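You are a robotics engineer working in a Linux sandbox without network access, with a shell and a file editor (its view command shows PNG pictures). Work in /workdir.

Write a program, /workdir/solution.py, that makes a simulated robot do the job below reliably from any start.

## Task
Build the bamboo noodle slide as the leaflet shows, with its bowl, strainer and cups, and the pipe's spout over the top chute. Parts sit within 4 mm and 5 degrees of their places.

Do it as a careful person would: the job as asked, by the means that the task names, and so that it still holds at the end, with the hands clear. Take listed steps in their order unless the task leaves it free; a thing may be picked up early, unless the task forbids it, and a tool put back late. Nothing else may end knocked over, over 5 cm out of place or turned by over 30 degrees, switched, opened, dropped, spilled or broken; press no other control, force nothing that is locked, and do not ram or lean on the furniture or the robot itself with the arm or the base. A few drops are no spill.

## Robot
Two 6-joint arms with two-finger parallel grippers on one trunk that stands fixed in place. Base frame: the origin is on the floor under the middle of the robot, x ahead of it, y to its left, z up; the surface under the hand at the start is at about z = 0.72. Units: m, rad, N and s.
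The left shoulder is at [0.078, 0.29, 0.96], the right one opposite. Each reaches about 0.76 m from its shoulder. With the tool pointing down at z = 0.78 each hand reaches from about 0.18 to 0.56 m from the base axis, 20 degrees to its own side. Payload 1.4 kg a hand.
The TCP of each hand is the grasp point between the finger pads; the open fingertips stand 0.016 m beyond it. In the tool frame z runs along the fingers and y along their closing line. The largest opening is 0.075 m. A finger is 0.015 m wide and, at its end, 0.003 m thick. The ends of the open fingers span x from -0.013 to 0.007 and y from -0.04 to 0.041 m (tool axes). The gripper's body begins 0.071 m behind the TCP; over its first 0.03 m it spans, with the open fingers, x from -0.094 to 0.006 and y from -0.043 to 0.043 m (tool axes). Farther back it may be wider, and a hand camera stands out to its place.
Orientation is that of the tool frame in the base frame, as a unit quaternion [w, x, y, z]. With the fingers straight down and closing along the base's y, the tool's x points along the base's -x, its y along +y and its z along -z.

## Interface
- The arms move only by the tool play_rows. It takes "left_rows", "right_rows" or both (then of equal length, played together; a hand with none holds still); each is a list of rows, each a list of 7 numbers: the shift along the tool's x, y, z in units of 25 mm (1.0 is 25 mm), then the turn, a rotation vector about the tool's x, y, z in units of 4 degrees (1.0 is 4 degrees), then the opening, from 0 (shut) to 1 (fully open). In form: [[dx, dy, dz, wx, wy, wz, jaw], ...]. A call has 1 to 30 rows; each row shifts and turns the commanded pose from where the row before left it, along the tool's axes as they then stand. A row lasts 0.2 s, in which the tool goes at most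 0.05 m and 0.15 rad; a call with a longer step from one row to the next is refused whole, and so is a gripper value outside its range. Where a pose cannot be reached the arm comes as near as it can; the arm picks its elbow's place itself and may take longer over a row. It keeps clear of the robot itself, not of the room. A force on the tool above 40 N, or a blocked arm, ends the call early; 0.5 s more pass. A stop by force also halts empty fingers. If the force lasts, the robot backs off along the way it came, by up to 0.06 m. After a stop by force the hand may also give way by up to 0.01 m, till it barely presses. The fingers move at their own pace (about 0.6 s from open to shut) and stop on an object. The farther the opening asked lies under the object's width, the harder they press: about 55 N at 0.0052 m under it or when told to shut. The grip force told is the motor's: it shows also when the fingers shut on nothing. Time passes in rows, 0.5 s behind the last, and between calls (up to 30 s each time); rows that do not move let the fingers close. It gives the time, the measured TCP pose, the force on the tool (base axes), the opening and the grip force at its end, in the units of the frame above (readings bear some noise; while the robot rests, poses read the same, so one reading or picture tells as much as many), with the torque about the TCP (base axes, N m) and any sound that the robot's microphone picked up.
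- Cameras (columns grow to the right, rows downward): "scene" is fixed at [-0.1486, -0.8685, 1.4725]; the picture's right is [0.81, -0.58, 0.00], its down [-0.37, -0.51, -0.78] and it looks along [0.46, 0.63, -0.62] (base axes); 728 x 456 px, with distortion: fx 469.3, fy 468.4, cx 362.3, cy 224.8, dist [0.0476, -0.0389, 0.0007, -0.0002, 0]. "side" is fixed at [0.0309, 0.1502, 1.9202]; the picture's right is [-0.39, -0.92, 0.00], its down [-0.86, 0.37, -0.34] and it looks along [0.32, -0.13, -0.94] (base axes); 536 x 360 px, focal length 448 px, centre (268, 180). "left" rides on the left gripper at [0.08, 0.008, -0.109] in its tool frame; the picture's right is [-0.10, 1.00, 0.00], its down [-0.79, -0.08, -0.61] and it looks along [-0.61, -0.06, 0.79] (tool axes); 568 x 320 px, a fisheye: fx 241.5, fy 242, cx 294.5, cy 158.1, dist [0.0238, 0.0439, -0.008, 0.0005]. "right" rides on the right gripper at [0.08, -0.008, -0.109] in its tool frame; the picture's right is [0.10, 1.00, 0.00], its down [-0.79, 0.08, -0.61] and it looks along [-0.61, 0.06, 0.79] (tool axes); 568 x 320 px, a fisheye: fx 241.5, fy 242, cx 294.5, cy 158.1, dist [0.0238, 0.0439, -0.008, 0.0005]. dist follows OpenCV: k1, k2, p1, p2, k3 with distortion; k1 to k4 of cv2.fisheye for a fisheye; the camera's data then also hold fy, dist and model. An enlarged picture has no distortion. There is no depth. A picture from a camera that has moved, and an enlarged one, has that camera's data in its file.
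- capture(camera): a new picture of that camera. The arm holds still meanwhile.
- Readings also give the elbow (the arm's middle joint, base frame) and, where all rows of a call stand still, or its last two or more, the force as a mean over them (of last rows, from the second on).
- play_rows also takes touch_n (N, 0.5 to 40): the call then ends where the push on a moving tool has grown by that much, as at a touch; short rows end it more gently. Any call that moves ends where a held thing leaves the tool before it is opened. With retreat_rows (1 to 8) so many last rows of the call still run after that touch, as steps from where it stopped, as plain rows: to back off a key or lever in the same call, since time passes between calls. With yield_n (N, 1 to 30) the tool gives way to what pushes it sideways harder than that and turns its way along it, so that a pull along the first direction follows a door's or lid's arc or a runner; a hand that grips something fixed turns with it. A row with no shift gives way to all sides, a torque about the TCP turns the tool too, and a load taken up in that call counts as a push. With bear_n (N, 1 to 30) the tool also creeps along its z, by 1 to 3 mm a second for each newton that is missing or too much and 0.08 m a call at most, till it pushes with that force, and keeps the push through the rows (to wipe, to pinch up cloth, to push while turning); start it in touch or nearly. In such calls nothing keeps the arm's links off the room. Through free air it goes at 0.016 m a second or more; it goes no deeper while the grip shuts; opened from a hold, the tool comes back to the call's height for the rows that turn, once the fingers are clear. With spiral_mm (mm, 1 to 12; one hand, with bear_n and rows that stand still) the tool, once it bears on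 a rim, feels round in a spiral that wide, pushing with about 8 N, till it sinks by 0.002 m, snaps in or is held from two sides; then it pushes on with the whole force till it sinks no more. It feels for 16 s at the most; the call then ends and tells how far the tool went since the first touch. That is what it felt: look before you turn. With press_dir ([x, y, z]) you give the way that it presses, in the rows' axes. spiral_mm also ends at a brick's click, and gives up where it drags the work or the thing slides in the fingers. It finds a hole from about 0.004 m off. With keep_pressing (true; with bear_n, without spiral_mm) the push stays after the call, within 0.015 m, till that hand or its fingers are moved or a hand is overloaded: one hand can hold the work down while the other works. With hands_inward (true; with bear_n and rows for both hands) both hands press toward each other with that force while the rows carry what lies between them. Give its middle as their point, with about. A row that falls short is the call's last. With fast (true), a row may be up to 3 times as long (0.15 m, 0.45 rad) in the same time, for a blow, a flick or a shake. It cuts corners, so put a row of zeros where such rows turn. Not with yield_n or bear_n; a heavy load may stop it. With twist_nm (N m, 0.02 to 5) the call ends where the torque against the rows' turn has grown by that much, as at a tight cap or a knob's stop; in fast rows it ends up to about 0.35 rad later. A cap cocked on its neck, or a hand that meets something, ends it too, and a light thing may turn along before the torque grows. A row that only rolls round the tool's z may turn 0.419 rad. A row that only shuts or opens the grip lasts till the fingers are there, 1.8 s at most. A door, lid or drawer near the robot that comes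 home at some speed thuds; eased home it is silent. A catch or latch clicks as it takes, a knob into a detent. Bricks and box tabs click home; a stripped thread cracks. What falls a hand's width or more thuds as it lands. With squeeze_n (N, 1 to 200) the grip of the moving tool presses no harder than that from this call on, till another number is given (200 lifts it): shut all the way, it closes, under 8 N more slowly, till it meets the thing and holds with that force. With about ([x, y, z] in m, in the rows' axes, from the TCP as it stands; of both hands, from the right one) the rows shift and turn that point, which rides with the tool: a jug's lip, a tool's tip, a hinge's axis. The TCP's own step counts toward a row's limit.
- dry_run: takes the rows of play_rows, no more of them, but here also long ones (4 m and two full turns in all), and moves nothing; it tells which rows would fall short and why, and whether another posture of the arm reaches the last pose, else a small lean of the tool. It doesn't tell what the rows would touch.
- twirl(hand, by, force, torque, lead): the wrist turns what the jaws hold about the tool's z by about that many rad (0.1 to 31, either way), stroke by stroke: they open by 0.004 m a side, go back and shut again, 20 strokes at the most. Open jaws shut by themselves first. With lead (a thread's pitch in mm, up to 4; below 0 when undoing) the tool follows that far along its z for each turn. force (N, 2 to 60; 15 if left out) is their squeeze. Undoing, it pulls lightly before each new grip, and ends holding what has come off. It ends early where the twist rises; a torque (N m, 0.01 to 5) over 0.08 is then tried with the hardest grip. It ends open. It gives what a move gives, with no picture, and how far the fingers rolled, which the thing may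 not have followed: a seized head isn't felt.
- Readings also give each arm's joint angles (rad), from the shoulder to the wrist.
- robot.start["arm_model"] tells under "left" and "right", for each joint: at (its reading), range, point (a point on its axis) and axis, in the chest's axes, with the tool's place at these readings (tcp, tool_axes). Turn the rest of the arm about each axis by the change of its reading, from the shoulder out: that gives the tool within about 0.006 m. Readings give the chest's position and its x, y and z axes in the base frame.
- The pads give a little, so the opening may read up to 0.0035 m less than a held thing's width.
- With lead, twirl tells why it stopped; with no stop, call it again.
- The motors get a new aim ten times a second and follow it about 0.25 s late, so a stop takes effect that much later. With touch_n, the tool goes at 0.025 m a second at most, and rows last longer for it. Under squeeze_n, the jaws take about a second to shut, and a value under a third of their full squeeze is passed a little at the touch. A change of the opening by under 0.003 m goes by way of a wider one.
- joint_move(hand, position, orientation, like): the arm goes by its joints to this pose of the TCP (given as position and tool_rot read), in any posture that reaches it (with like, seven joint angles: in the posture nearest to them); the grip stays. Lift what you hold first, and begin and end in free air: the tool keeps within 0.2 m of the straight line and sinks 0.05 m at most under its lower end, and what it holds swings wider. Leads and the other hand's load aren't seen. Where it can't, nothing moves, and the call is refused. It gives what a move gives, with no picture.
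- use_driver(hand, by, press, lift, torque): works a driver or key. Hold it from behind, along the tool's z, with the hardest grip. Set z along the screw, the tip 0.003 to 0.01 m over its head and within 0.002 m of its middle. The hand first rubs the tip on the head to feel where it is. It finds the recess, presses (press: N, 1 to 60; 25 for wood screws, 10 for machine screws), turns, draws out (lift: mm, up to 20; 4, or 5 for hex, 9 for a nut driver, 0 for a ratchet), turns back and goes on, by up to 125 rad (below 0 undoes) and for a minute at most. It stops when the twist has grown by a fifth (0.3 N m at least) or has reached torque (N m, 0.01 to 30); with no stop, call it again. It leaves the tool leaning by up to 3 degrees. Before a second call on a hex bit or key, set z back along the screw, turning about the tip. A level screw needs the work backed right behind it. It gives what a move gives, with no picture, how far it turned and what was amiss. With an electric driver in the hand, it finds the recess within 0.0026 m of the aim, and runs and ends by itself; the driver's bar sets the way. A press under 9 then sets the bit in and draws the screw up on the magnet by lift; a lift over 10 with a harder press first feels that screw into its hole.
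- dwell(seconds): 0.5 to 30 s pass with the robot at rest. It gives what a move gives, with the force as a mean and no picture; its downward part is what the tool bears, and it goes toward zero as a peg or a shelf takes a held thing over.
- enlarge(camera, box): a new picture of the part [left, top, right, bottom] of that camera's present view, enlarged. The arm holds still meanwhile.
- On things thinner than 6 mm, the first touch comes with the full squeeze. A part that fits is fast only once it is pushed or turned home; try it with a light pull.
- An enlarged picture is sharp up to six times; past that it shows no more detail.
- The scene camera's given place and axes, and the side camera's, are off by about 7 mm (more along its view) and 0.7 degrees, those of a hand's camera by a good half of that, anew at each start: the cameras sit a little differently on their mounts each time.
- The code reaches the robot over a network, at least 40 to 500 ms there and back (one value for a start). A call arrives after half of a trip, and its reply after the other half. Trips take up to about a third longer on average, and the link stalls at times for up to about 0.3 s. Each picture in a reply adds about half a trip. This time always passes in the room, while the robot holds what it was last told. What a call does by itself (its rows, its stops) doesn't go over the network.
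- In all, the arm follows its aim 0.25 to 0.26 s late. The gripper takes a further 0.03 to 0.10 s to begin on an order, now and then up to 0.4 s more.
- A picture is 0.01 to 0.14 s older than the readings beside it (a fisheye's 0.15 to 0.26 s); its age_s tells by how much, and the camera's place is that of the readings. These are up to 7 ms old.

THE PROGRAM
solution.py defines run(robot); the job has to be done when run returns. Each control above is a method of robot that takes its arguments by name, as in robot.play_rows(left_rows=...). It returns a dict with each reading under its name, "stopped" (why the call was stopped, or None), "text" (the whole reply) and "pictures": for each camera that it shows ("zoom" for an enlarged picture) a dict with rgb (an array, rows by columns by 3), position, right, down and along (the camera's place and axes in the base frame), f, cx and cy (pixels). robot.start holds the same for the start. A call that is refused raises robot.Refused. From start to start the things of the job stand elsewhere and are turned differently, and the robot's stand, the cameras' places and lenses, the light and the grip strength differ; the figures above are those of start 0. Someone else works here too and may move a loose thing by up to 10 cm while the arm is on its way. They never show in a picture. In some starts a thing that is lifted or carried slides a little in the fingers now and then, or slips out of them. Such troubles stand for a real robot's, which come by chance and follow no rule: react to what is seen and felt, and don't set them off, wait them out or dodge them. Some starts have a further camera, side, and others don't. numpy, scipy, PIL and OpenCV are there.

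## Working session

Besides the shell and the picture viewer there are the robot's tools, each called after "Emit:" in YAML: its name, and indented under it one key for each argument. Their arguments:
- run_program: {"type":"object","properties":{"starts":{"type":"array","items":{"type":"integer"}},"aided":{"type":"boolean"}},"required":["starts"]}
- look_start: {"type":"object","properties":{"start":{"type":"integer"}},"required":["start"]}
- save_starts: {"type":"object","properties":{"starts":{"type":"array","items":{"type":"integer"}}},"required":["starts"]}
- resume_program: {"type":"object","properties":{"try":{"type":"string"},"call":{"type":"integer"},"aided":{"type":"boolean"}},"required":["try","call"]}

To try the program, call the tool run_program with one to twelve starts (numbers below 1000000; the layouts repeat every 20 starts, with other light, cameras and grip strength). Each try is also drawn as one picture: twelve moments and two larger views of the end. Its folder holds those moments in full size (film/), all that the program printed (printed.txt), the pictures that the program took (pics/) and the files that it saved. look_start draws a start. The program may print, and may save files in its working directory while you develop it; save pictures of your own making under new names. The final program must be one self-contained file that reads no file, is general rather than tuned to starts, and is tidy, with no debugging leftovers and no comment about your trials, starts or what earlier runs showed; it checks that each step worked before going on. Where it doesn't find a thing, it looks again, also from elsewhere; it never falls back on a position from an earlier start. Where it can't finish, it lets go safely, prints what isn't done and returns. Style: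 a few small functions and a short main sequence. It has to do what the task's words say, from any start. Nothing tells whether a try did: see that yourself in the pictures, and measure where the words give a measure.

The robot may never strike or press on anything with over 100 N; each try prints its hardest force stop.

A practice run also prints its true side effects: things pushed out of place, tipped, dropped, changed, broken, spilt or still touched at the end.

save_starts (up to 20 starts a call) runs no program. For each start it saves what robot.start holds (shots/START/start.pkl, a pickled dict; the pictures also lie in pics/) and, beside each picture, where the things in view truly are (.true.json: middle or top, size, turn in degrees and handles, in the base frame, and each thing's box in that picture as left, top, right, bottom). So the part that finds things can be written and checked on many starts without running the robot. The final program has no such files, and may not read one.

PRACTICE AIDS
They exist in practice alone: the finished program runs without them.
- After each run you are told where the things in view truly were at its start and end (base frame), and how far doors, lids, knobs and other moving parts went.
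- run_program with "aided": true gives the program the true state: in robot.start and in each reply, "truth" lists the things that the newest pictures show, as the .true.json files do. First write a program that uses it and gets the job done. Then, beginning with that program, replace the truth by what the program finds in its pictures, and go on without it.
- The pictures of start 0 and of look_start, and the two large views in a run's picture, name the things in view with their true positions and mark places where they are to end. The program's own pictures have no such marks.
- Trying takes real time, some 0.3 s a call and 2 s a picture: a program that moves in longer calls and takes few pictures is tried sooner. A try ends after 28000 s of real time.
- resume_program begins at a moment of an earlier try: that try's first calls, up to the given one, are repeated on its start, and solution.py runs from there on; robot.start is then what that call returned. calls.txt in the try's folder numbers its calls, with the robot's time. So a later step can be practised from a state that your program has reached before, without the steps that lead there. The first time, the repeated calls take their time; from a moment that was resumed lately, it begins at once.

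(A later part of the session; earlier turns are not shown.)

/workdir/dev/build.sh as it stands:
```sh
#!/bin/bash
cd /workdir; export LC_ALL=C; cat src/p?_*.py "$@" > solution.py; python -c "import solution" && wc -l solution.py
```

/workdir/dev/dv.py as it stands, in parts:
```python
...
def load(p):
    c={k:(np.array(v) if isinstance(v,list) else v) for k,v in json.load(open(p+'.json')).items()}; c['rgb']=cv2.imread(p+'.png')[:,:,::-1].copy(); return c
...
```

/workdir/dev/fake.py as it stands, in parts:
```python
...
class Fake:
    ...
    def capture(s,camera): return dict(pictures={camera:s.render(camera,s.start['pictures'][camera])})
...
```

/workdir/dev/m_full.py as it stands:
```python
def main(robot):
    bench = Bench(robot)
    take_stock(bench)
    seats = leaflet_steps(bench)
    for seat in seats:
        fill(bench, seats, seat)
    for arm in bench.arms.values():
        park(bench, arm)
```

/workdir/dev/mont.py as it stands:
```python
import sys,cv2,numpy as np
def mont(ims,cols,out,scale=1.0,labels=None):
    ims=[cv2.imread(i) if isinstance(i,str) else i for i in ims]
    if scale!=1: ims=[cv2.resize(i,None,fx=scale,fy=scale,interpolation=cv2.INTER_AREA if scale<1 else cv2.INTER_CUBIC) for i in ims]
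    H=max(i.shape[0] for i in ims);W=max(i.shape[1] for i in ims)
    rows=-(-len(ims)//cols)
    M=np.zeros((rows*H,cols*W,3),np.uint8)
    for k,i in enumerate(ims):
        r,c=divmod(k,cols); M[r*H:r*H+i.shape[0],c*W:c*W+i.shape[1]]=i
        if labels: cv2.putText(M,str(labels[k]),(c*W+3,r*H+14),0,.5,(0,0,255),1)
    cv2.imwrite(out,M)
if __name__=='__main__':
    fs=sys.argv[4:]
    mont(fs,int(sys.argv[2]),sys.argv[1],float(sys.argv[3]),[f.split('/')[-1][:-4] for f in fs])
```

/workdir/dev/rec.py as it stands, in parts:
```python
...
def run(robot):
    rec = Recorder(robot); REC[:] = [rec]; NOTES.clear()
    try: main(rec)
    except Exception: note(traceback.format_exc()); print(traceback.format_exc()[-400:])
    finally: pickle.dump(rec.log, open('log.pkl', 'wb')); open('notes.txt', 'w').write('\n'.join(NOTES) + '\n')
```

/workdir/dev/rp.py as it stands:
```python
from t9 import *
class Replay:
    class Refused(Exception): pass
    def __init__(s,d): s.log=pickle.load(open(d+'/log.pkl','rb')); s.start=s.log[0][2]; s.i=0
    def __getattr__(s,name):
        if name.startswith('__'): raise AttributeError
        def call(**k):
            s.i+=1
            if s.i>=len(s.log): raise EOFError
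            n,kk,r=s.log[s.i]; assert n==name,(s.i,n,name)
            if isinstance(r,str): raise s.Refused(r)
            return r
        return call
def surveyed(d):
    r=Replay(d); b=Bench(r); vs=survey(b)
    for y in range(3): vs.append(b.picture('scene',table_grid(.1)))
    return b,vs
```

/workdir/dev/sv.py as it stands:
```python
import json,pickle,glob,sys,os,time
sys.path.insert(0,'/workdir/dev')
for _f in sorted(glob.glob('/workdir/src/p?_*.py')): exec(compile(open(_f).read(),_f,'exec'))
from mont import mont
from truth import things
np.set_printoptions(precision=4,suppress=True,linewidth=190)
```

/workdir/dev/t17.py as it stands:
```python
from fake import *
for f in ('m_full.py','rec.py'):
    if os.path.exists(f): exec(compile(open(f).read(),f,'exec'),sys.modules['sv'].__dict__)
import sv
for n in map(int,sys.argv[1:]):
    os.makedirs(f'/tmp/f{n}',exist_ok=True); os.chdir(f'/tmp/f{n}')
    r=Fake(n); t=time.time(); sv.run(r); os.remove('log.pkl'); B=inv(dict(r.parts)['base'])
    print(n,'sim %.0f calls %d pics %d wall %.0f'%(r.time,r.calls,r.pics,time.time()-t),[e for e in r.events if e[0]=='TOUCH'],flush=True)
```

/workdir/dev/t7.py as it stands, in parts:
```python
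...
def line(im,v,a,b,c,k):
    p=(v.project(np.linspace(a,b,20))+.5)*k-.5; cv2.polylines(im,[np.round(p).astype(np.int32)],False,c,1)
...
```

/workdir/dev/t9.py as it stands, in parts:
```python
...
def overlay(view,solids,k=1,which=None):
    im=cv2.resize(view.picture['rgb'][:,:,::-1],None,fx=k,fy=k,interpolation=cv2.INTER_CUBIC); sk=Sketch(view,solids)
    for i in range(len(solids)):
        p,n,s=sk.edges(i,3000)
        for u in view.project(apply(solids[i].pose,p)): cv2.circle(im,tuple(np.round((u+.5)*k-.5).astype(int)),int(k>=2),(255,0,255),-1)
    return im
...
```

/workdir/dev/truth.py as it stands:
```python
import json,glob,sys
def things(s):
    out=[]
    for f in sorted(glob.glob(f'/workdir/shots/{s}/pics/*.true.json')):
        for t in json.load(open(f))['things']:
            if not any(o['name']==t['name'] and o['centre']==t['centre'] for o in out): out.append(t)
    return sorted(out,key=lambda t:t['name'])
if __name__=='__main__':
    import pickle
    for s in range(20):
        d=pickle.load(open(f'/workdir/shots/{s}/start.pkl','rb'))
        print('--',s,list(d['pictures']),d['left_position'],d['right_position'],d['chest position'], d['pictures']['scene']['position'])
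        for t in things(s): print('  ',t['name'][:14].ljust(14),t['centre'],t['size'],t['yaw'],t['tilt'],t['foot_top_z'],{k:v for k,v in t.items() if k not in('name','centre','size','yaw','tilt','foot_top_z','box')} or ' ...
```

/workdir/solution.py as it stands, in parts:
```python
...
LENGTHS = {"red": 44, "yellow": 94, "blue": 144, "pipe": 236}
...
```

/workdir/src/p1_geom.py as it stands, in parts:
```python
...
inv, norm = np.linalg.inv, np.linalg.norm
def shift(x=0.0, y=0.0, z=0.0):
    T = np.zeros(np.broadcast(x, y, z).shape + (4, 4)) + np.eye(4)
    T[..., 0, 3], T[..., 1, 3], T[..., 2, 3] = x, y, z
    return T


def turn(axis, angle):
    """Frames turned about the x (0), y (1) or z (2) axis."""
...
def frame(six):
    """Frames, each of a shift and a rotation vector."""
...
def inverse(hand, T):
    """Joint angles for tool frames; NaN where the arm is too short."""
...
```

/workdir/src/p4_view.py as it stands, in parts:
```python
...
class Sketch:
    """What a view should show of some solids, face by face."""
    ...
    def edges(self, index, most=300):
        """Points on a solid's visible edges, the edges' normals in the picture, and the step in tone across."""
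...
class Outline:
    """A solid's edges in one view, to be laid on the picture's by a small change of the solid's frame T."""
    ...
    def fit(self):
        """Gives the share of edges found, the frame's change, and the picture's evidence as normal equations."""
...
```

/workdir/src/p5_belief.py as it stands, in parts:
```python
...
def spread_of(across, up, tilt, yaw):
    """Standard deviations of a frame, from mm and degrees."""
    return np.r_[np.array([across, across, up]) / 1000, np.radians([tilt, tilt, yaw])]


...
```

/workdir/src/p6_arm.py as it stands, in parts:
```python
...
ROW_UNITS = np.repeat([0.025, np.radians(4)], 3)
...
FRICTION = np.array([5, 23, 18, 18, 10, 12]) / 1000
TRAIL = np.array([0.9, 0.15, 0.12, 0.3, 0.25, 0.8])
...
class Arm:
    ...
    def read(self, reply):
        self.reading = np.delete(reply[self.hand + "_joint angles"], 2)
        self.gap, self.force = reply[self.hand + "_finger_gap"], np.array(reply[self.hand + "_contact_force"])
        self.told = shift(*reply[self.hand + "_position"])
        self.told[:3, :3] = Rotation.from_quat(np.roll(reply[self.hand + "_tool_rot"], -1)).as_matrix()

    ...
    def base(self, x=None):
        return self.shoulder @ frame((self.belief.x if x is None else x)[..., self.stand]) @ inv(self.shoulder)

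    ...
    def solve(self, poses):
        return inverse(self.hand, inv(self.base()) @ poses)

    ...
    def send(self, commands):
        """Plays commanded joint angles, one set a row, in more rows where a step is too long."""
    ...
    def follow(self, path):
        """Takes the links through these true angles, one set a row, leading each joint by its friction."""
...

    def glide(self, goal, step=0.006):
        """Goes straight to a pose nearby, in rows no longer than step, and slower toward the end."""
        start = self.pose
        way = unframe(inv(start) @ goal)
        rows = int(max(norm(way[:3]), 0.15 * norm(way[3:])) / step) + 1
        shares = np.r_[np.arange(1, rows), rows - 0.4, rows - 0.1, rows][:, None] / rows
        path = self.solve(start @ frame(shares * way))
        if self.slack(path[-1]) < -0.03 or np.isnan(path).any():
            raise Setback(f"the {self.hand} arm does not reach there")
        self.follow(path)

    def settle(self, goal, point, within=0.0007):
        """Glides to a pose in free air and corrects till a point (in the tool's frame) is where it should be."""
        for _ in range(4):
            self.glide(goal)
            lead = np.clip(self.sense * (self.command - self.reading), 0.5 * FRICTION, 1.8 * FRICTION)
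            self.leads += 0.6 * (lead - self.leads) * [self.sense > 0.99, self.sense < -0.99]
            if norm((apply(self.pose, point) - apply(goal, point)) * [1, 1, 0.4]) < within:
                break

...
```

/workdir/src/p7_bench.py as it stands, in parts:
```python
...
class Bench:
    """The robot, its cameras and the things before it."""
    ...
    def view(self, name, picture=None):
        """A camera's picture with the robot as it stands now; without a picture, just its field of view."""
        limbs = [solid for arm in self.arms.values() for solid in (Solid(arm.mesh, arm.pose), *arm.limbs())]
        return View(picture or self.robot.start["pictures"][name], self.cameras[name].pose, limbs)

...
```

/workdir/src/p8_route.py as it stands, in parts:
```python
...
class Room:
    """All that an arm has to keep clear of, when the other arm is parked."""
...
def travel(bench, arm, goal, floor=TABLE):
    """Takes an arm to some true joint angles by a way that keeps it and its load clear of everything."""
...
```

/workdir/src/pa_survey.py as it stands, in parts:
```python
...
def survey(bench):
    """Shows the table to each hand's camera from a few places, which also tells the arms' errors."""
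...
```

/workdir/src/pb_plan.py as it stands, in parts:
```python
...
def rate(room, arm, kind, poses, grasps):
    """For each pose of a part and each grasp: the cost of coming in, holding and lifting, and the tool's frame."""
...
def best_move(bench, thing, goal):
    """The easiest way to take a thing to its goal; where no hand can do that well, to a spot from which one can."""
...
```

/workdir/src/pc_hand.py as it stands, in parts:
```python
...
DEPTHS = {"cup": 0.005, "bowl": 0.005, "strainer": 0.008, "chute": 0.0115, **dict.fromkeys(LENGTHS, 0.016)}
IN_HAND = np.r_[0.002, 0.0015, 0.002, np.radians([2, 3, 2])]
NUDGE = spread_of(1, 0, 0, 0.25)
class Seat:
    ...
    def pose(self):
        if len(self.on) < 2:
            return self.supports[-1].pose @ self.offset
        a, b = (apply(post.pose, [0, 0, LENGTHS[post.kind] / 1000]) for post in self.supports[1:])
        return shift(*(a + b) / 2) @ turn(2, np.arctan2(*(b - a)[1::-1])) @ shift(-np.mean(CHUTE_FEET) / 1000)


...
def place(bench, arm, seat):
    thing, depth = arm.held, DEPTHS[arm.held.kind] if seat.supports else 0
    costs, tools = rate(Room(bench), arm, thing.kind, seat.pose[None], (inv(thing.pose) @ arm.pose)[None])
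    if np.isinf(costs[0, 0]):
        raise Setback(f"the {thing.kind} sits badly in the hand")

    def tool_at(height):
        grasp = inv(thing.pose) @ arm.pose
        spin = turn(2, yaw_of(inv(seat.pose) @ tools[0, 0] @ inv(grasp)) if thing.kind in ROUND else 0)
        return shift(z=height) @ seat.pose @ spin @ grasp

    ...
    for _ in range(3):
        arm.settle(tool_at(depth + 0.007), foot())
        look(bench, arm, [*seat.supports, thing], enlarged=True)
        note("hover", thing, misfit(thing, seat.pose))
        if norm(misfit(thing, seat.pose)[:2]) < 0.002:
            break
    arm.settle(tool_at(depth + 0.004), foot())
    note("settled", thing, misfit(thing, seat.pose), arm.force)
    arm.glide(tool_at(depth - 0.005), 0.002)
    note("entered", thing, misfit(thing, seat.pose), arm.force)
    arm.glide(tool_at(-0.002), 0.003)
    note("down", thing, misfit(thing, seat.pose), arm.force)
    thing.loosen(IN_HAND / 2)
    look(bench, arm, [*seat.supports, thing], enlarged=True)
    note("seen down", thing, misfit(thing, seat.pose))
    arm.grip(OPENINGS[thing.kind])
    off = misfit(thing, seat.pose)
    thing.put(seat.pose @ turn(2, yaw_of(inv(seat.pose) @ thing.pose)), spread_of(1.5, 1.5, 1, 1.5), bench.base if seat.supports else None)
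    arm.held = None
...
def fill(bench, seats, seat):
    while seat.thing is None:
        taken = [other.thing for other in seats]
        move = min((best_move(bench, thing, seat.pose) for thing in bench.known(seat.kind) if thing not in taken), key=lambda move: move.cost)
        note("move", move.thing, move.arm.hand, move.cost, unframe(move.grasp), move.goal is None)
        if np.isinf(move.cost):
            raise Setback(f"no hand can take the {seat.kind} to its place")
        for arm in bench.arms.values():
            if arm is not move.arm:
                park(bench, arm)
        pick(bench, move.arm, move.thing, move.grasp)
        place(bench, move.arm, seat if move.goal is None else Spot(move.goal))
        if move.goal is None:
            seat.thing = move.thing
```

```bash
cd /workdir/src; python - <<'E'
s=open('pc_hand.py').read()
s=s.replace('''IN_HAND =''','''# How much farther the hand is sent, to press it home; the strainer is let go just above the bowl's rim.
PRESSES = {"cup": 0.001, "bowl": 0.001, "strainer": -0.002, "chute": 0.003, **dict.fromkeys(LENGTHS, 0.003)}
IN_HAND =''',1)
s=s.replace("costs, tools = rate(Room(bench), arm, thing.kind, seat.pose[None], (inv(thing.pose) @ arm.pose)[None])",
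 "costs, tools = rate(Room(bench), arm, thing.kind, (shift(z=0.006) @ seat.pose)[None], (inv(thing.pose) @ arm.pose)[None])")
s=s.replace("arm.glide(tool_at(-0.002), 0.003)","arm.glide(tool_at(-PRESSES[thing.kind] if seat.supports else -0.001), 0.003)")
s=s.replace("best_move(bench, thing, seat.pose) for","best_move(bench, thing, shift(z=max(-2 * PRESSES[seat.kind], 0)) @ seat.pose) for")
open('pc_hand.py','w').write(s)
s=open('p6_arm.py').read()
s=s.replace('''    def glide(self, goal, step=0.006):
        """Goes straight to a pose nearby, in rows no longer than step, and slower toward the end."""''','''    def glide(self, goal, step=0.006, free=True):
        """Goes straight to a pose nearby, in rows no longer than step; in free air it learns what lead the joints need."""''')
s=s.replace('''        self.follow(path)

    def settle''','''        self.follow(path)
        if free:
            lead = np.clip(self.sense * (self.command - self.reading), 0.4 * FRICTION, 2 * FRICTION)
            self.leads += 0.6 * (lead - self.leads) * [self.sense > 0.99, self.sense < -0.99]

    def settle''')
s=s.replace('''            lead = np.clip(self.sense * (self.command - self.reading), 0.5 * FRICTION, 1.8 * FRICTION)
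            self.leads += 0.6 * (lead - self.leads) * [self.sense > 0.99, self.sense < -0.99]
''','')
open('p6_arm.py','w').write(s)
s=open('pc_hand.py').read()
s=s.replace("arm.glide(tool_at(depth - 0.005), 0.002)","arm.glide(tool_at(max(depth - 0.005, 0.002)), 0.002, free=False)").replace("else -0.001), 0.003)","else -0.001), 0.003, free=False)")
open('pc_hand.py','w').write(s)
E
cd ../dev; export OMP_NUM_THREADS=1 OPENBLAS_NUM_THREADS=1; timeout 560 python t17.py 2 > /tmp/a.txt & timeout 560 python t17.py 1; wait; cat /tmp/a.txt; grep -v see /tmp/f1/notes.txt | tail -n +19 | grep -v entered | head -70
```

```text
1 sim 723 calls 310 pics 232 wall 184 []
2 sim 746 calls 323 pics 248 wall 157 []
131 193s move strainer right 4.9 [0.1 45.5 40.5 | 0.0 179.9 -6.3] True
149 217s hover strainer [0.5 -0.5 15.0 | -0.0 -0.0 0.0]
150 219s settled strainer [0.2 -0.2 12.4 | -0.0 -0.0 -0.0] [0 0 0]
152 222s down strainer [-0.7 0.9 1.8 | 0.0 -0.0 -0.0] [0 0 0]
163 228s released strainer [-0.5 1.1 1.4 | 0.1 0.1 0.0]
163 228s move red right 1.97 [0.0 1.6 39.0 | 127.3 127.3 0.0] True
184 263s hover red [0.5 0.4 21.8 | -0.0 -0.0 -0.0]
188 269s settled red [-2.7 -2.8 18.7 | -0.0 -0.0 -0.0] [0 0 0]
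190 273s down red [0.4 0.7 -2.6 | 0.0 0.0 0.0] [0 0 0]
198 278s released red [0.0 1.0 -3.1 | -0.0 -0.1 -0.0]
198 278s move red right 5.76 [-5.0 -5.0 44.1 | -140.8 -58.3 -58.3] True
217 316s hover red [-0.6 0.5 21.6 | -0.5 -0.1 -0.0]
219 319s settled red [-0.2 0.1 20.1 | 0.1 0.1 -0.0] [0 0 0]
221 323s down red [0.7 0.5 -2.1 | 0.2 -0.2 -0.0] [0 0 0]
229 329s released red [0.4 0.9 -2.1 | 0.0 -0.0 0.0]
229 329s move chute left 1.5 [-22.1 -0.0 48.2 | 0.0 150.0 0.0] True
250 360s hover chute [0.7 -1.2 18.6 | -0.3 -0.2 0.0]
251 363s settled chute [-0.1 0.1 15.8 | 0.0 -0.0 -0.0] [0 0 0]
253 367s down chute [-1.7 1.3 -3.5 | 0.0 0.1 0.2] [0 0 0]
264 372s released chute [-2.6 1.0 -4.1 | -0.1 -0.1 0.0]
264 372s move yellow right 1.59 [-2.2 1.3 87.3 | 35.2 131.2 -14.6] True
281 399s hover yellow [-0.7 -0.4 22.4 | -0.2 -0.1 -0.0]
285 405s settled yellow [0.7 -1.4 19.0 | -0.2 0.0 0.0] [0 0 0]
287 409s down yellow [-1.3 -0.3 -3.1 | -0.0 0.1 -0.0] [0 0 0]
296 415s released yellow [-0.1 -1.1 -3.7 | 0.1 0.1 0.0]
296 415s move yellow right 1.59 [-2.5 0.7 87.3 | 17.6 134.1 -7.3] True
312 438s hover yellow [-0.1 0.3 22.9 | -0.3 0.1 0.0]
313 440s settled yellow [0.1 -0.1 20.1 | -0.1 -0.1 0.0] [0 0 0]
315 444s down yellow [-1.5 -0.9 -2.9 | -0.0 -0.1 0.0] [0 0 0]
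322 449s released yellow [-0.1 -1.5 -3.6 | 0.2 -0.1 0.0]
322 449s move chute left 2.5 [22.0 -0.0 44.2 | 166.3 -0.0 -68.9] True
341 478s hover chute [-0.1 -0.3 19.0 | 0.3 0.1 0.2]
343 481s settled chute [0.3 -0.1 15.0 | -0.1 -0.1 -0.1] [0 0 0]
345 485s down chute [0.2 -0.4 -3.1 | 0.0 -0.0 0.1] [0 0 0]
356 491s released chute [-0.7 -0.1 -1.4 | 0.0 -0.0 -0.0]
356 491s move blue right 1.61 [-2.5 0.0 137.3 | 0.0 135.0 0.0] True
377 525s hover blue [2.0 1.5 24.2 | -0.4 0.1 0.0]
381 527s hover blue [1.4 -0.7 22.5 | -0.1 -0.4 -0.0]
385 533s settled blue [0.8 0.1 20.1 | 0.0 -0.3 -0.0] [0 0 0]
387 537s down blue [2.0 2.1 -2.7 | 0.1 0.2 -0.0] [0 0 0]
396 543s released blue [0.6 0.3 -3.7 | 0.0 0.1 0.0]
396 543s move blue right 1.51 [-1.7 -1.7 137.9 | -58.0 140.0 15.5] True
416 573s hover blue [2.2 1.9 23.1 | 0.4 -0.4 0.0]
420 575s hover blue [0.6 -0.6 22.6 | -0.1 -0.1 0.0]
424 581s settled blue [0.2 -1.2 19.0 | -0.2 0.0 -0.0] [0 0 0]
426 585s down blue [-4.0 -1.3 -2.9 | 0.0 0.0 0.0] [0 0 0]
434 591s released blue [-2.6 -1.7 -4.1 | 0.4 -0.3 -0.0]
434 591s move chute left 3.42 [-20.7 2.1 44.6 | 10.4 145.5 39.0] True
453 619s hover chute [0.6 0.7 19.0 | 1.0 0.4 -0.8]
457 625s settled chute [0.1 0.4 15.5 | 0.1 -0.0 0.0] [0 0 0]
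459 629s down chute [-4.8 2.8 -3.0 | 0.0 0.1 0.6] [0 0 0]
470 635s released chute [-3.5 2.5 -1.7 | -0.1 -0.1 0.2]
470 635s move pipe right 5.37 [-2.4 -0.9 214.3 | -23.5 133.3 9.7] False
489 664s hover pipe [0.7 -0.7 6.9 | -0.2 0.1 7.5]
490 667s settled pipe [-0.4 -0.2 3.8 | -0.0 0.0 -0.0] [0 0 0]
492 670s down pipe [-0.2 0.2 -1.0 | 0.0 0.0 -0.0] [0 0 0]
503 676s released pipe [0.0 0.1 -1.0 | 0.0 0.0 0.5]
503 676s move pipe left 1.78 [-2.4 -0.9 228.6 | -20.9 118.6 12.1] True
522 706s hover pipe [1.5 -0.2 23.3 | 0.0 -0.2 0.0]
524 710s settled pipe [-0.1 0.1 20.0 | 0.0 0.0 -0.0] [0 0 0]
526 714s down pipe [-1.6 0.4 -3.5 | -0.0 0.2 0.2] [0 0 0]
537 719s released pipe [-0.5 0.4 -3.1 | 0.0 0.1 0.1]
```

```bash
cd /workdir; dev/build.sh dev/m_full.py dev/rec.py; rm -rf __pycache__
```

```text
1385 solution.py
```

Emit:
run_program:
  starts: [1]
  aided: true

```text
start 1: the program ran to its end; ended at 250 s after 119 calls; force stops 0; side effects: slide bowl is still touched; picture: runs/010_start1/film.png
truly, at the start (base frame, m): noodle slide base middle [0.505, -0.087, 0.737], turned -93.0 degrees; short red banded post middle [0.513, -0.462, 0.748], turned -29.0 degrees; short red banded post middle [0.641, -0.422, 0.762], turned -160.0 degrees; bamboo chute middle [0.515, 0.169, 0.748], turned -178.0 degrees; medium yellow banded post middle [0.511, -0.341, 0.787], turned -91.0 degrees; medium yellow banded post middle [0.51, -0.399, 0.787], turned -91.0 degrees; bamboo chute middle [0.431, 0.249, 0.748], turned 0.0 degrees; tall blue banded post middle [0.568, -0.342, 0.812], turned -91.0 degrees; tall blue banded post middle [0.568, -0.4, 0.812], turned -91.0 degrees; bamboo chute middle [0.58, 0.367, 0.748], turned -15.0 degrees; bamboo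 water pipe middle [0.649, -0.343, 0.852], turned -1.0 degrees; blue drip bowl middle [0.369, -0.618, 0.741], turned 35.0 degrees; woven strainer middle [0.34, -0.377, 0.737], turned -90.0 degrees; white dipping cup middle [0.314, -0.236, 0.745], turned 55.0 degrees; white dipping cup middle [0.326, 0.003, 0.745], turned -123.0 degrees; cane holder middle [0.539, -0.37, 0.734], turned -91.0 degrees
truly, at the end (base frame, m): noodle slide base middle [0.505, -0.087, 0.737], turned -93.0 degrees; short red banded post middle [0.513, -0.462, 0.748], turned -29.0 degrees; short red banded post middle [0.641, -0.422, 0.762], turned -160.0 degrees; bamboo chute middle [0.515, 0.169, 0.748], turned -178.0 degrees; medium yellow banded post middle [0.511, -0.341, 0.787], turned -91.0 degrees; medium yellow banded post middle [0.51, -0.399, 0.787], turned -91.0 degrees; bamboo chute middle [0.431, 0.249, 0.748], turned 0.0 degrees; tall blue banded post middle [0.568, -0.342, 0.812], turned -91.0 degrees; tall blue banded post middle [0.568, -0.4, 0.812], turned -91.0 degrees; bamboo chute middle [0.58, 0.367, 0.748], turned -15.0 degrees; bamboo water pipe middle [0.649, -0.343, 0.852], turned -1.0 degrees; blue drip bowl middle [0.355, -0.611, 0.783], turned 27.0 degrees; woven strainer middle [0.34, -0.377, 0.737], turned -90.0 degrees; white dipping cup middle [0.51, 0.079, 0.763], turned 129.0 degrees; white dipping cup middle [0.439, 0.082, 0.763], turned -95.0 degrees; cane holder middle [0.539, -0.37, 0.734], turned -91.0 degrees
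   ~~~~^^^^^
  File "solution.py", line 1352, in main
    fill(bench, seats, seat)
    ~~~~^^^^^^^^^^^^^^^^^^^^
  File "solution.py", line 1341, in fill
    pick(bench, move.arm, move.thing, move.grasp)
    ~~~~^^^^^^^^^^^^^^^^^^^^^^^^^^^^^^^^^^^^^^^^^
  File "solution.py", line 1272, in pick
    raise Setback(f"the {thing.kind} is not in the hand")
<run_path>.Setback: the bowl is not in the hand
```

```bash
cd /workdir; head -70 runs/010_start1/notes.txt | tail -n +16; python - <<'E'
import pickle,sys
sys.path.insert(0,'/workdir/dev')
from mont import mont
L=pickle.load(open('runs/010_start1/log.pkl','rb'))
P=[(i,p['rgb'][:,:,::-1]) for i,(n,k,r) in enumerate(L) if i and isinstance(r,dict) for p in r.get('pictures',{}).values()]
P=P[13:22]+P[-3:]
mont([p for i,p in P],4,'/workdir/v/m.png',.68,[i for i,p in P])
E
```

```text
28 68s move cup left 1.43 [2.3 1.3 44.0 | 173.9 46.6 0.0] True
31 128s    see left cup 0.57
36 135s    see left cup 0.59
44 146s    see left cup 0.51
46 150s    see left base 0.71 cup 0.55
51 156s    see left base 0.67 cup 0.53
51 156s hover cup [2.4 1.3 14.4 | 0.1 -0.1 -0.0]
56 161s    see left base 0.63 cup 0.52
56 161s hover cup [-1.2 0.2 12.6 | -0.1 0.3 0.0]
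58 164s settled cup [0.2 -0.1 9.3 | -0.0 -0.1 -0.0] [ 1.5 -2.4 -2. ]
59 166s entered cup [-0.9 1.6 3.4 | 0.0 -0.0 -0.0] [-0.3  0.4  1.2]
60 168s down cup [0.1 2.1 2.5 | 0.2 -0.1 -0.0] [0.2 0.4 3.7]
61 168s    see left base 0.60 cup 0.51
62 168s    see scene base 0.69 cup 0.56
62 168s seen down cup [1.0 -0.3 -0.2 | -0.1 0.1 -0.0]
66 174s    see left base 0.70 cup 0.83
67 174s    see scene base 0.66 cup 0.68
68 174s    see right base 0.51 cup 0.70
68 174s released cup [0.4 -0.8 -0.4 | -0.1 0.2 0.0]
68 174s move cup left 1.62 [-0.1 -0.3 43.0 | 115.4 88.5 -47.8] True
71 180s    see left cup 0.51
75 185s    see left cup 0.43
81 195s    see left cup 0.51
83 200s    see left base 0.52 cup 0.67
87 206s    see left base 0.48 cup 0.64
88 206s    see scene base 0.71 cup 0.47
88 206s hover cup [0.2 -1.8 12.6 | -0.2 -0.2 0.0]
92 211s settled cup [-2.2 -1.2 7.6 | -0.3 0.2 0.0] [-2.2  1.1 -0.4]
93 213s entered cup [0.6 -0.7 1.8 | -0.2 -0.1 0.0] [-0.6  1.1  2. ]
94 214s down cup [0.5 0.7 0.0 | 0.0 -0.2 -0.0] [0.7 0.6 2.5]
95 214s    see left base 0.43 cup 0.64
96 214s    see scene base 0.69 cup 0.63
97 214s    see right base 0.67 cup 0.49
97 214s seen down cup [0.1 -0.2 0.3 | -0.3 -0.0 -0.0]
101 220s    see left base 0.46 cup 0.61
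102 220s    see scene base 0.70 cup 0.72
103 220s    see right base 0.68 cup 0.70
104 220s    see side base 0.72 cup 0.76
104 220s released cup [-0.0 -0.5 -0.3 | 0.2 -0.3 -0.0]
104 220s move bowl right 1.43 [-31.7 33.7 37.9 | 150.7 62.4 9.9] True
108 234s    see right bowl 0.69
111 238s    see right bowl 0.67
119 250s    see right bowl 0.27
119 250s Traceback (most recent call last):
  File "solution.py", line 1383, in run
    try: main(rec)
         ~~~~^^^^^
  File "solution.py", line 1352, in main
    fill(bench, seats, seat)
    ~~~~^^^^^^^^^^^^^^^^^^^^
  File "solution.py", line 1341, in fill
    pick(bench, move.arm, move.thing, move.grasp)
    ~~~~^^^^^^^^^^^^^^^^^^^^^^^^^^^^^^^^^^^^^^^^^
  File "solution.py", line 1272, in pick
    raise Setback(f"the {thing.kind} is not in the hand")
```

View /workdir/v/m.png

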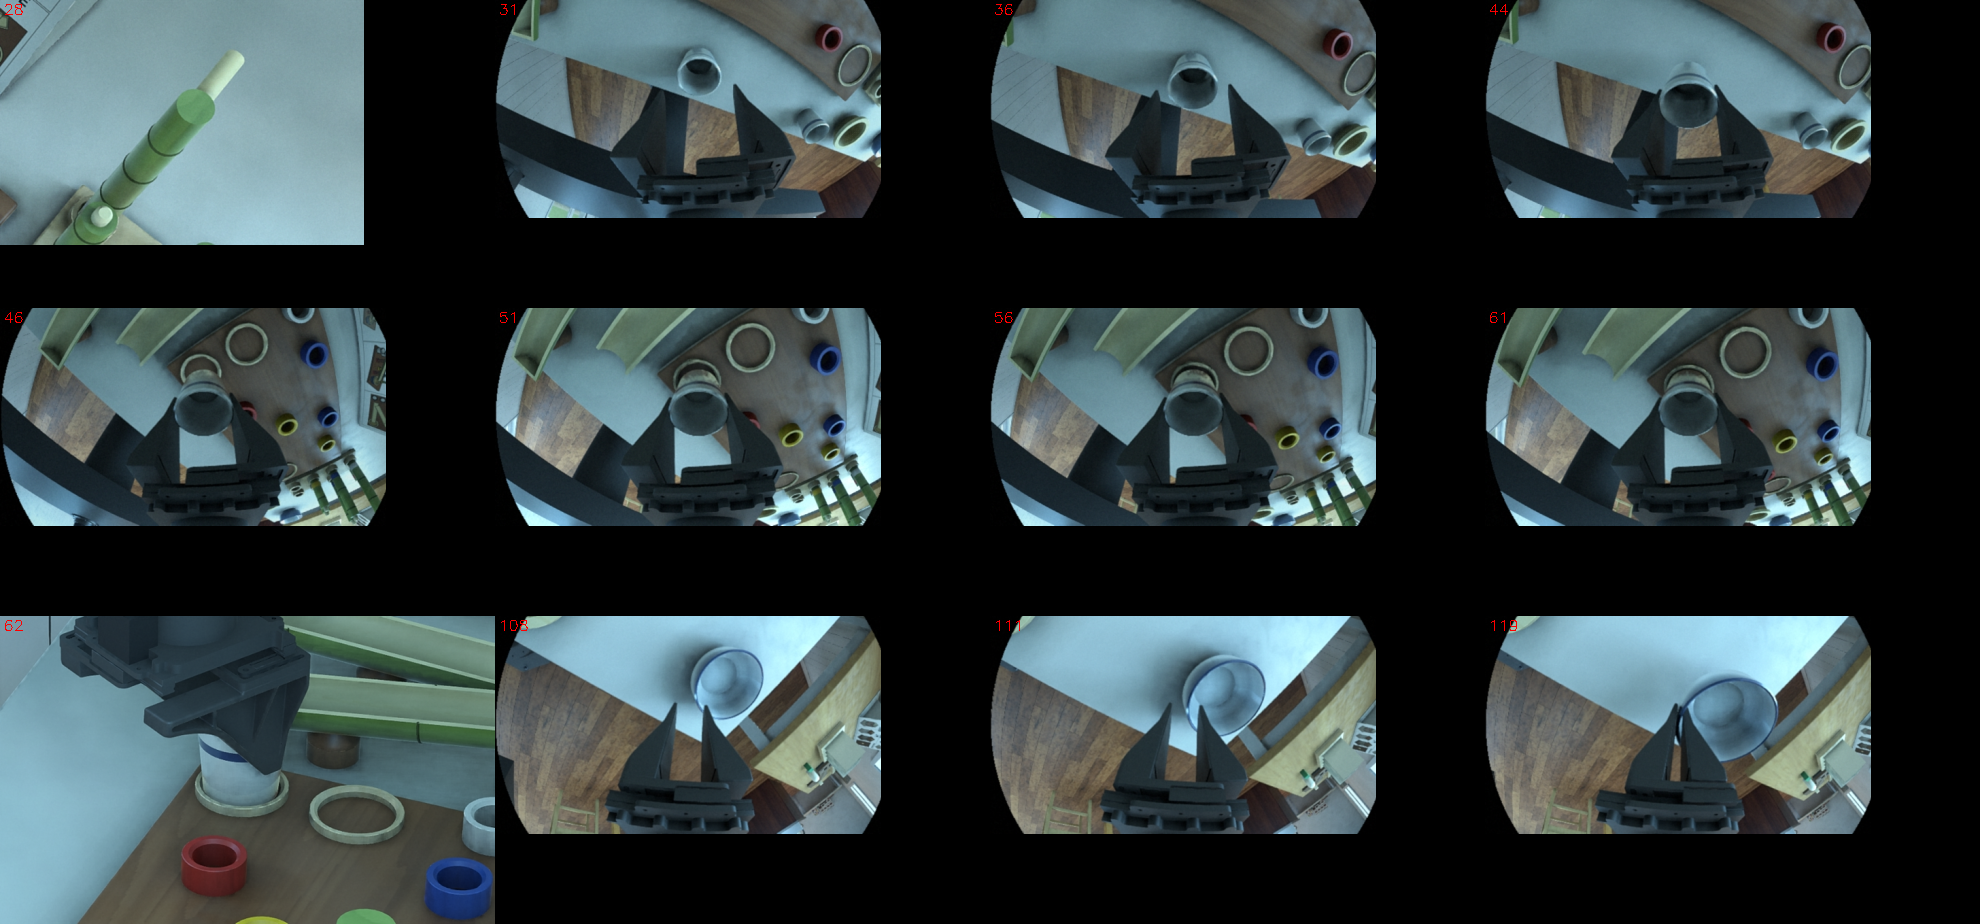

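```bash
cd /workdir/dev; cat > t18.py <<'E'
from rp import *
L=pickle.load(open(sys.argv[1]+'/log.pkl','rb'))
for i in (108,111,116,117,118,119):
    n,k,r=L[i]; print(i,n,[t for t in r.get('truth',[]) if 'bowl' in t['name']],r.get('right_finger_gap'),r.get('right_grip_force'),r.get('right_contact_force'),r.get('right_wrist_torque'))
print(L[117][2]['text'])
# leads
for h in ('left','right'):
    T=np.eye(4); st=L[0][2]; T[:3,3]=st[h+'_position']; T[:3,:3]=Rotation.from_quat(np.roll(st[h+'_tool_rot'],-1)).as_matrix(); c0=inverse(h,T); q0=c0
    for i,(n,k,r) in enumerate(L):
        if n=='play_rows' and h+'_rows' in k:
            for row in np.array(k[h+'_rows']): T=T@frame(row[:6]*ROW_UNITS)
            c=inverse(h,T); q=np.delete(r[h+'_joint angles'],2)
            if 29<i<66 or i>105: print(i,h[0],len(k[h+'_rows']),'dc',((c-c0)*1e3).round().astype(int),'dq',((q-q0)*1e3).round().astype(int),'lead',((c-q)*1e3).round().astype(int),r[h+'_contact_force'],r[h+'_finger_gap'])
            c0,q0=c,q
E
python t18.py ../runs/010_start1
```

```text
108 capture [{'name': 'blue drip bowl', 'centre': [0.369, -0.618, 0.741], 'size': [0.098, 0.096, 0.042], 'yaw': 35.0, 'tilt': 0, 'foot_top_z': [0.72, 0.762]}] None None None None
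111 capture [{'name': 'blue drip bowl', 'centre': [0.369, -0.618, 0.741], 'size': [0.098, 0.096, 0.042], 'yaw': 35.0, 'tilt': 0, 'foot_top_z': [0.72, 0.762]}] None None None None
116 play_rows [{'name': 'blue drip bowl', 'centre': [0.364, -0.621, 0.749], 'size': [0.098, 0.096, 0.042], 'yaw': 28.0, 'tilt': 13, 'foot_top_z': [0.715, 0.783]}] 0.0052 58.2 [3.0, -1.8, 0.6] [0.07, 0.04, 0.0]
117 play_rows [{'name': 'blue drip bowl', 'centre': [0.358, -0.615, 0.762], 'size': [0.098, 0.096, 0.042], 'yaw': 27.0, 'tilt': 11, 'foot_top_z': [0.73, 0.794]}] 0.0052 58.2 [0.9, 1.4, -3.8] [-0.01, -0.02, 0.07]
118 play_rows [{'name': 'blue drip bowl', 'centre': [0.355, -0.611, 0.783], 'size': [0.098, 0.096, 0.042], 'yaw': 27.0, 'tilt': 10, 'foot_top_z': [0.752, 0.814]}] 0.0052 58.7 [0.5, 0.3, -4.0] [0.0, 0.03, 0.0]
119 capture [{'name': 'blue drip bowl', 'centre': [0.355, -0.611, 0.783], 'size': [0.098, 0.096, 0.042], 'yaw': 27.0, 'tilt': 10, 'foot_top_z': [0.752, 0.814]}] None None None None
time: 247.8
left_position: [0.31, 0.284, 1.1053]
left_tool_rot: [0.296, 0.251, 0.921, -0.04]
left_contact_force: [-0.3, -1.5, -1.4]
left_wrist_torque: [0.02, -0.08, 0.06]
left_finger_gap: 0.0673
left_grip_force: 0.1
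left_joint angles: [-0.007, -0.339, 0.0, 1.653, 1.262, 1.344, -0.475]
left_elbow: [-0.008, 0.2989, 1.209]
right_position: [0.3366, -0.5734, 0.7688]
right_tool_rot: [0.12, 0.943, 0.308, 0.045]
right_contact_force: [0.9, 1.4, -3.8]
right_wrist_torque: [-0.01, -0.02, 0.07]
right_finger_gap: 0.0052
right_grip_force: 58.2
right_joint angles: [-0.894, 0.532, 0.0, 2.114, 0.239, 1.571, 1.616]
right_elbow: [0.1571, -0.42, 1.1879]
right joints allow a turn about the tool's z of: [0.349, -3.84]
chest position: [-0.0, -0.0001, 0.9599]
chest axes: [[1.0, 0.0, 0.0], [0.0, 1.0, 0.0], [0.0, 0.0, 1.0]]
30 l 23 dc [  979   935    46  -470   213 -1187] dq [  975   911    37  -452   211 -1180] lead [ 5 20  9 -9  9 -9] [1.2, -0.4, 2.2] 0.0671
32 l 8 dc [   2   64   46 -110  -27   41] dq [   2   65   42 -110   -7   19] lead [  5  18  13  -9 -11  13] [0.6, -0.8, 2.3] 0.0671
33 l 3 dc [  0 -50 -40  43  -1   1] dq [ -2  -2 -16  26  -5   5] lead [  7 -29 -10   8  -7   9] [-0.7, 1.0, -2.2] 0.0671
34 l 3 dc [  3  -4  37 -36  25 -37] dq [  2  -2   9 -12   9 -19] lead [  8 -32  17 -17   9  -9] [3.4, -4.7, -1.8] 0.0671
35 l 3 dc [ 2 -3  1 -3 -7 34] dq [  3  -8   9 -11   0  16] lead [  7 -27  10  -8   2   9] [3.0, -3.4, -1.8] 0.0671
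37 l 7 dc [-26 120  20 -86 -14 -17] dq [-12  73  24 -90  -2   0] lead [ -7  20   6  -5 -10  -9] [1.0, -0.8, 2.7] 0.0671
38 l 3 dc [ -2  -5 -28  27  -1 -12] dq [ 0  2 -7  7  0 -9] lead [-10  13 -15  16 -11 -12] [-4.1, 3.2, 0.4] 0.0671
39 l 3 dc [ -3 -46  -1   3  -2  -2] dq [-7 -6  0  1 -5 -3] lead [ -6 -28 -16  17  -8 -11] [0.4, -1.1, -1.8] 0.0671
40 l 3 dc [28  2 -1  2 18  8] dq [18  0 -3  9  3  0] lead [  4 -25 -15  11   7  -3] [-0.4, 1.3, -3.0] 0.0671
41 l 1 dc [0 0 0 0 0 0] dq [ 1  0 -2  2  2  1] lead [  3 -25 -13   9   5  -4] [0.5, 1.4, 0.0] 0.0497
42 l 7 dc [ -1 -47 -20  67   0 -10] dq [  2 -40 -12  59   0  -7] lead [  0 -32 -20  16   5  -8] [-1.0, 0.7, -3.4] 0.0497
43 l 5 dc [ -1 -49 -26  78   0  -6] dq [ -2 -52 -18  72   0  -7] lead [  1 -29 -29  22   5  -7] [0.6, 0.9, -3.6] 0.0497
45 l 11 dc [-351  211 -361  217   23  202] dq [-342  160 -365  218   18  184] lead [ -8  21 -25  21  10  11] [-6.1, 3.8, -0.1] 0.0497
47 l 8 dc [  18   24  140 -171  -29  -32] dq [   9   27  107 -143   -9   -9] lead [  2  18   8  -7 -10 -12] [0.3, 0.3, 1.5] 0.0497
48 l 3 dc [ -7 -31 -12  11  -1  -1] dq [-5  0  0  1 -4 -3] lead [  0 -13  -4   3  -7 -10] [0.9, -1.8, -0.3] 0.0497
49 l 3 dc [ 13 -22 -25  21  23  15] dq [ 5 -2 -4  9  4  1] lead [  7 -33 -25  16  11   5] [-0.6, 0.5, -3.5] 0.0497
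50 l 3 dc [  2  -2   0 -32   1  14] dq [  2   0 -10  -3   0   9] lead [  7 -35 -15 -13  12  10] [1.0, 0.5, -3.4] 0.0497
52 l 3 dc [-22  -2  41  -9  -1 -23] dq [ -5  -7  19 -18   0  -4] lead [-11 -30   7  -4  11  -9] [4.5, -4.5, -1.9] 0.0497
53 l 3 dc [-1 54 -9 33 -2 -7] dq [ -6   5   4  11   0 -10] lead [-6 20 -6 18  9 -6] [-2.9, 1.4, 1.3] 0.0497
54 l 3 dc [ 10   1 -21   1  -6  28] dq [ 4  5 -4  5 -2 12] lead [  0  15 -23  14   5  10] [-5.3, 2.6, -1.0] 0.0497
55 l 3 dc [  5 -52  -2 -31   3   1] dq [ 2 -3 -9 -2  2  4] lead [  3 -34 -16 -15   6   7] [-1.5, 0.5, -3.7] 0.0497
57 l 3 dc [  7  23  39 -17 -21 -27] dq [  5   2  14 -28  -7  -7] lead [  5 -13   9  -4  -8 -13] [4.2, -2.5, -1.3] 0.0497
58 l 3 dc [-20  -9   1  33   3  -4] dq [-9 -2  2 14  0 -9] lead [ -6 -20   7  15  -5  -8] [1.5, -2.4, -2.0] 0.0497
59 l 6 dc [  1  52   7 -50   7  28] dq [ -2  14   3 -21   2   5] lead [ -3  18  12 -13  -1  15] [-0.3, 0.4, 1.2] 0.0497
60 l 4 dc [17  5  3 -9  1  0] dq [ 7  3 -1 -5  1  4] lead [  7  20  16 -17  -1  11] [0.2, 0.4, 3.7] 0.0497
63 l 1 dc [0 0 0 0 0 0] dq [-1 -1  0  2  0  0] lead [  8  21  16 -19  -1  11] [1.4, -0.1, 0.2] 0.0668
64 l 8 dc [ -7 -97 -71 116   1  -9] dq [  0 -42 -37  85   0  -2] lead [  1 -33 -18  12   0   5] [-1.1, 0.2, -2.6] 0.0668
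65 l 6 dc [ -1 -50 -80 131   0  -5] dq [ -2 -49 -82 128   0   0] lead [  2 -34 -16  15   0  -1] [-0.7, 0.9, -2.8] 0.0668
106 r 1 dc [0 0 0 0 0 0] dq [ -7 -10  18   5  -5  -7] lead [ -2  -3  -1  10  -7 -13] [0.2, -0.1, 0.0] 0.0242
107 r 30 dc [ -889   702   509 -1029   247  2109] dq [ -883   682   497 -1007   231  2086] lead [ -8  17  11 -12   9   9] [0.9, 0.1, 2.5] 0.0242
109 r 8 dc [  28  133  -62 -102    9    5] dq [  11  133  -31 -103    5    7] lead [  9  17 -19 -11  13   8] [-3.8, 2.9, 1.9] 0.0242
110 r 3 dc [  4 -53  -1  41   2 -34] dq [  7 -11  -2  16   7  -9] lead [  6 -24 -18  14   8 -17] [-0.8, 0.4, -4.3] 0.0242
112 r 8 dc [ -24  161  -27 -123  -27   -6] dq [ -9 117 -28 -96  -9 -11] lead [ -8  20 -17 -13 -10 -12] [-3.3, 4.2, 2.6] 0.0242
113 r 3 dc [-3  0 18 11  0 34] dq [-2  2  2  0  0 11] lead [ -9  18  -1  -2 -10  10] [0.1, 1.2, 2.4] 0.0242
114 r 3 dc [ -2 -28  -6  22   0   1] dq [-2 -2 -2 11  0  2] lead [ -9  -8  -5   9 -10   9] [0.3, 2.3, -2.0] 0.0242
115 r 3 dc [  0 -21  17 -32   0 -11] dq [-3 -5  2 -6 -5  0] lead [ -6 -24  10 -17  -6  -2] [4.0, -3.3, -2.2] 0.0242
116 r 1 dc [0 0 0 0 0 0] dq [-2 -3 10 -8  0  1] lead [ -4 -21   0  -9  -6  -3] [3.0, -1.8, 0.6] 0.0052
117 r 8 dc [ -2 -64 -28  94  -1  10] dq [ -2 -53  -3  85   0   2] lead [ -3 -32 -25  -1  -7   5] [0.9, 1.4, -3.8] 0.0052
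118 r 5 dc [  1 -67 -17 102   1   3] dq [  2 -66 -16 101   0   0] lead [ -4 -33 -26   0  -6   8] [0.5, 0.3, -4.0] 0.0052
```

```bash
cd /workdir; cat > dev/m_exp4.py <<'E'
def main(robot):
    bench = Bench(robot)
    views = survey(bench)
    arm = bench.arms["right"]
    T = bench.base.pose @ shift(0.02, -0.03, 0.10) @ turn(2, np.radians(-120)) @ turn(0, np.pi)
    T = shift(*T[:3, 3]) @ turn(2, np.radians(180 + 20)) @ turn(0, np.pi) @ turn(1, np.radians(-10))
    travel(bench, arm, arm.solve(T))
    dice = np.random.default_rng(1)
    centre, way, out = arm.command.copy(), np.ones(6), []
    size = np.array([6, 16, 13, 13, 9, 9]) / 1000
    for i in range(90):
        off = (arm.command - centre) / size
        way = np.where(np.abs(off) > 3.2, -np.sign(off), np.where(dice.random(6) < 0.17, -way, way))
        step = way * size * dice.choice([0, 0.3, 0.6, 1, 1.5, 2.2], 6)
        rows = 6 if i < 60 else 1
        arm.send(np.linspace(arm.command, arm.command + step, rows + 1)[1:])
        out.append((rows, arm.command.copy(), arm.reading.copy(), arm.told.copy(), len(robot.log)))
        robot.capture(camera="right")
    pickle.dump(out, open("steps.pkl", "wb"))
E
dev/build.sh dev/m_exp4.py dev/rec.py; cd dev; python - <<'E'
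from fake import *
import sv
for f in ('m_exp4.py','rec.py'): exec(compile(open(f).read(),f,'exec'),sv.__dict__)
os.makedirs('/tmp/f',exist_ok=True); os.chdir('/tmp/f'); r=Fake(2); sv.run(r); print(r.events, r.calls)
E
rm -rf ../__pycache__
```

```text
1396 solution.py
[] 106
```

Emit:
run_program:
  starts: [2]

```text
start 2: the program ran to its end; ended at 301 s after 207 calls; force stops 0; side effects: none; picture: runs/011_start2/film.png
truly, at the start (base frame, m): noodle slide base middle [0.489, -0.141, 0.737], turned -88.0 degrees; short red banded post middle [0.395, -0.56, 0.748], turned -147.0 degrees; short red banded post middle [0.281, -0.257, 0.748], turned -55.0 degrees; bamboo chute middle [0.456, 0.113, 0.748], turned 178.0 degrees; medium yellow banded post middle [0.529, -0.433, 0.787], turned -95.0 degrees; medium yellow banded post middle [0.524, -0.491, 0.787], turned -95.0 degrees; bamboo chute middle [0.45, 0.185, 0.748], turned -1.0 degrees; tall blue banded post middle [0.587, -0.438, 0.812], turned -95.0 degrees; tall blue banded post middle [0.582, -0.496, 0.812], turned -95.0 degrees; bamboo chute middle [0.537, 0.311, 0.748], turned 178.0 degrees; bamboo water pipe middle [0.696, -0.482, 0.838], turned 49.0 degrees; blue drip bowl middle [0.346, -0.685, 0.741], turned -150.0 degrees; woven strainer middle [0.301, -0.472, 0.737], turned 163.0 degrees; white dipping cup middle [0.306, -0.016, 0.745], turned 53.0 degrees; white dipping cup middle [0.287, -0.159, 0.745], turned 155.0 degrees; cane holder middle [0.555, -0.464, 0.734], turned -95.0 degrees
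truly, at the end (base frame, m): noodle slide base middle [0.489, -0.141, 0.737], turned -88.0 degrees; short red banded post middle [0.395, -0.56, 0.748], turned -147.0 degrees; short red banded post middle [0.281, -0.257, 0.748], turned -55.0 degrees; bamboo chute middle [0.456, 0.113, 0.748], turned 178.0 degrees; medium yellow banded post middle [0.529, -0.433, 0.787], turned -95.0 degrees; medium yellow banded post middle [0.524, -0.491, 0.787], turned -95.0 degrees; bamboo chute middle [0.45, 0.185, 0.748], turned -1.0 degrees; tall blue banded post middle [0.587, -0.438, 0.812], turned -95.0 degrees; tall blue banded post middle [0.582, -0.496, 0.812], turned -95.0 degrees; bamboo chute middle [0.537, 0.311, 0.748], turned 178.0 degrees; bamboo water pipe middle [0.696, -0.482, 0.838], turned 49.0 degrees; blue drip bowl middle [0.346, -0.685, 0.741], turned -150.0 degrees; woven strainer middle [0.301, -0.472, 0.737], turned 163.0 degrees; white dipping cup middle [0.306, -0.016, 0.745], turned 53.0 degrees; white dipping cup middle [0.287, -0.159, 0.745], turned 155.0 degrees; leaflet middle [0.765, -0.059, 0.853], turned -89.0 degrees
```

```bash
cd /workdir/dev; cat > t19.py <<'E'
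from rp import *
d='/workdir/runs/011_start2'; r=Replay(d); b=Bench(r); survey(b); S=pickle.load(open(d+'/steps.pkl','rb')); arm=b.arms['right']; cam=b.cameras['right']
mount=inv(arm.pose)@cam.pose; out=[]
for rows,c,q,told,i in S:
    arm.command,arm.reading=c,q; v=b.view('right',r.log[i][2]['pictures']['right'])
    for it in range(2):
        p,n,s=Sketch(v,[b.base]).edges(0,700); m=shift(*p.mean(0)); T=inv(v.pose)@b.base.pose@m
        f,ch,H,h=Outline(v,T,np.diag(spread_of(5,5,1,1)**2),p-p.mean(0),n,s).fit()
        v.pose=b.base.pose@m@inv(T@frame(ch))
    ql=arm.solve(v.pose@inv(mount)); out.append((c,q,ql,f,inverse('right',told)))
pickle.dump(out,open('steps4.pkl','wb')); cv2.imwrite('/workdir/v/o.png',overlay(v,[b.base],2))
print('trail',TRAIL+b.belief.x[arm.trail], np.mean([o[3] for o in out]), S[0][2])
E
python t19.py; python -c "import matplotlib" ; cat > t20.py <<'E'
from sv import *
o=pickle.load(open('steps4.pkl','rb')); c,q,l=(np.array([x[k] for x in o])*1e3 for k in range(3))
W,H=1800,250; im=np.full((6*H,W,3),255,'u1')
for j in range(6):
    for y,col,k in ((c[:,j]-q[:,j],(200,0,0),4),(l[:,j]-q[:,j]-np.mean(l[:,j]-q[:,j]),(0,0,220),8),(q[:,j]-q[:,j].mean(),(0,150,0),2.5)):
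        P=np.c_[np.arange(90)*20+5,H*j+H/2-np.clip(y*k,-H/2,H/2)].astype('i4'); cv2.polylines(im,[P],False,col,1,cv2.LINE_AA)
        for p in P: cv2.circle(im,tuple(p),2,col,-1)
    cv2.line(im,(0,H*j+H//2),(W,H*j+H//2),(150,)*3); cv2.line(im,(0,H*j),(W,H*j),(0,)*3)
cv2.imwrite('/workdir/v/m.png',im)
E
python t20.py
```

```text
trail [0.8845 0.1644 0.101  0.1147 0.2138 0.4121] 0.77128685 [ 0.358  0.714  1.518  0.723  1.599 -0.023]Traceback (most recent call last):
  File "<string>", line 1, in <module>
    import matplotlib
ModuleNotFoundError: No module named 'matplotlib'
```

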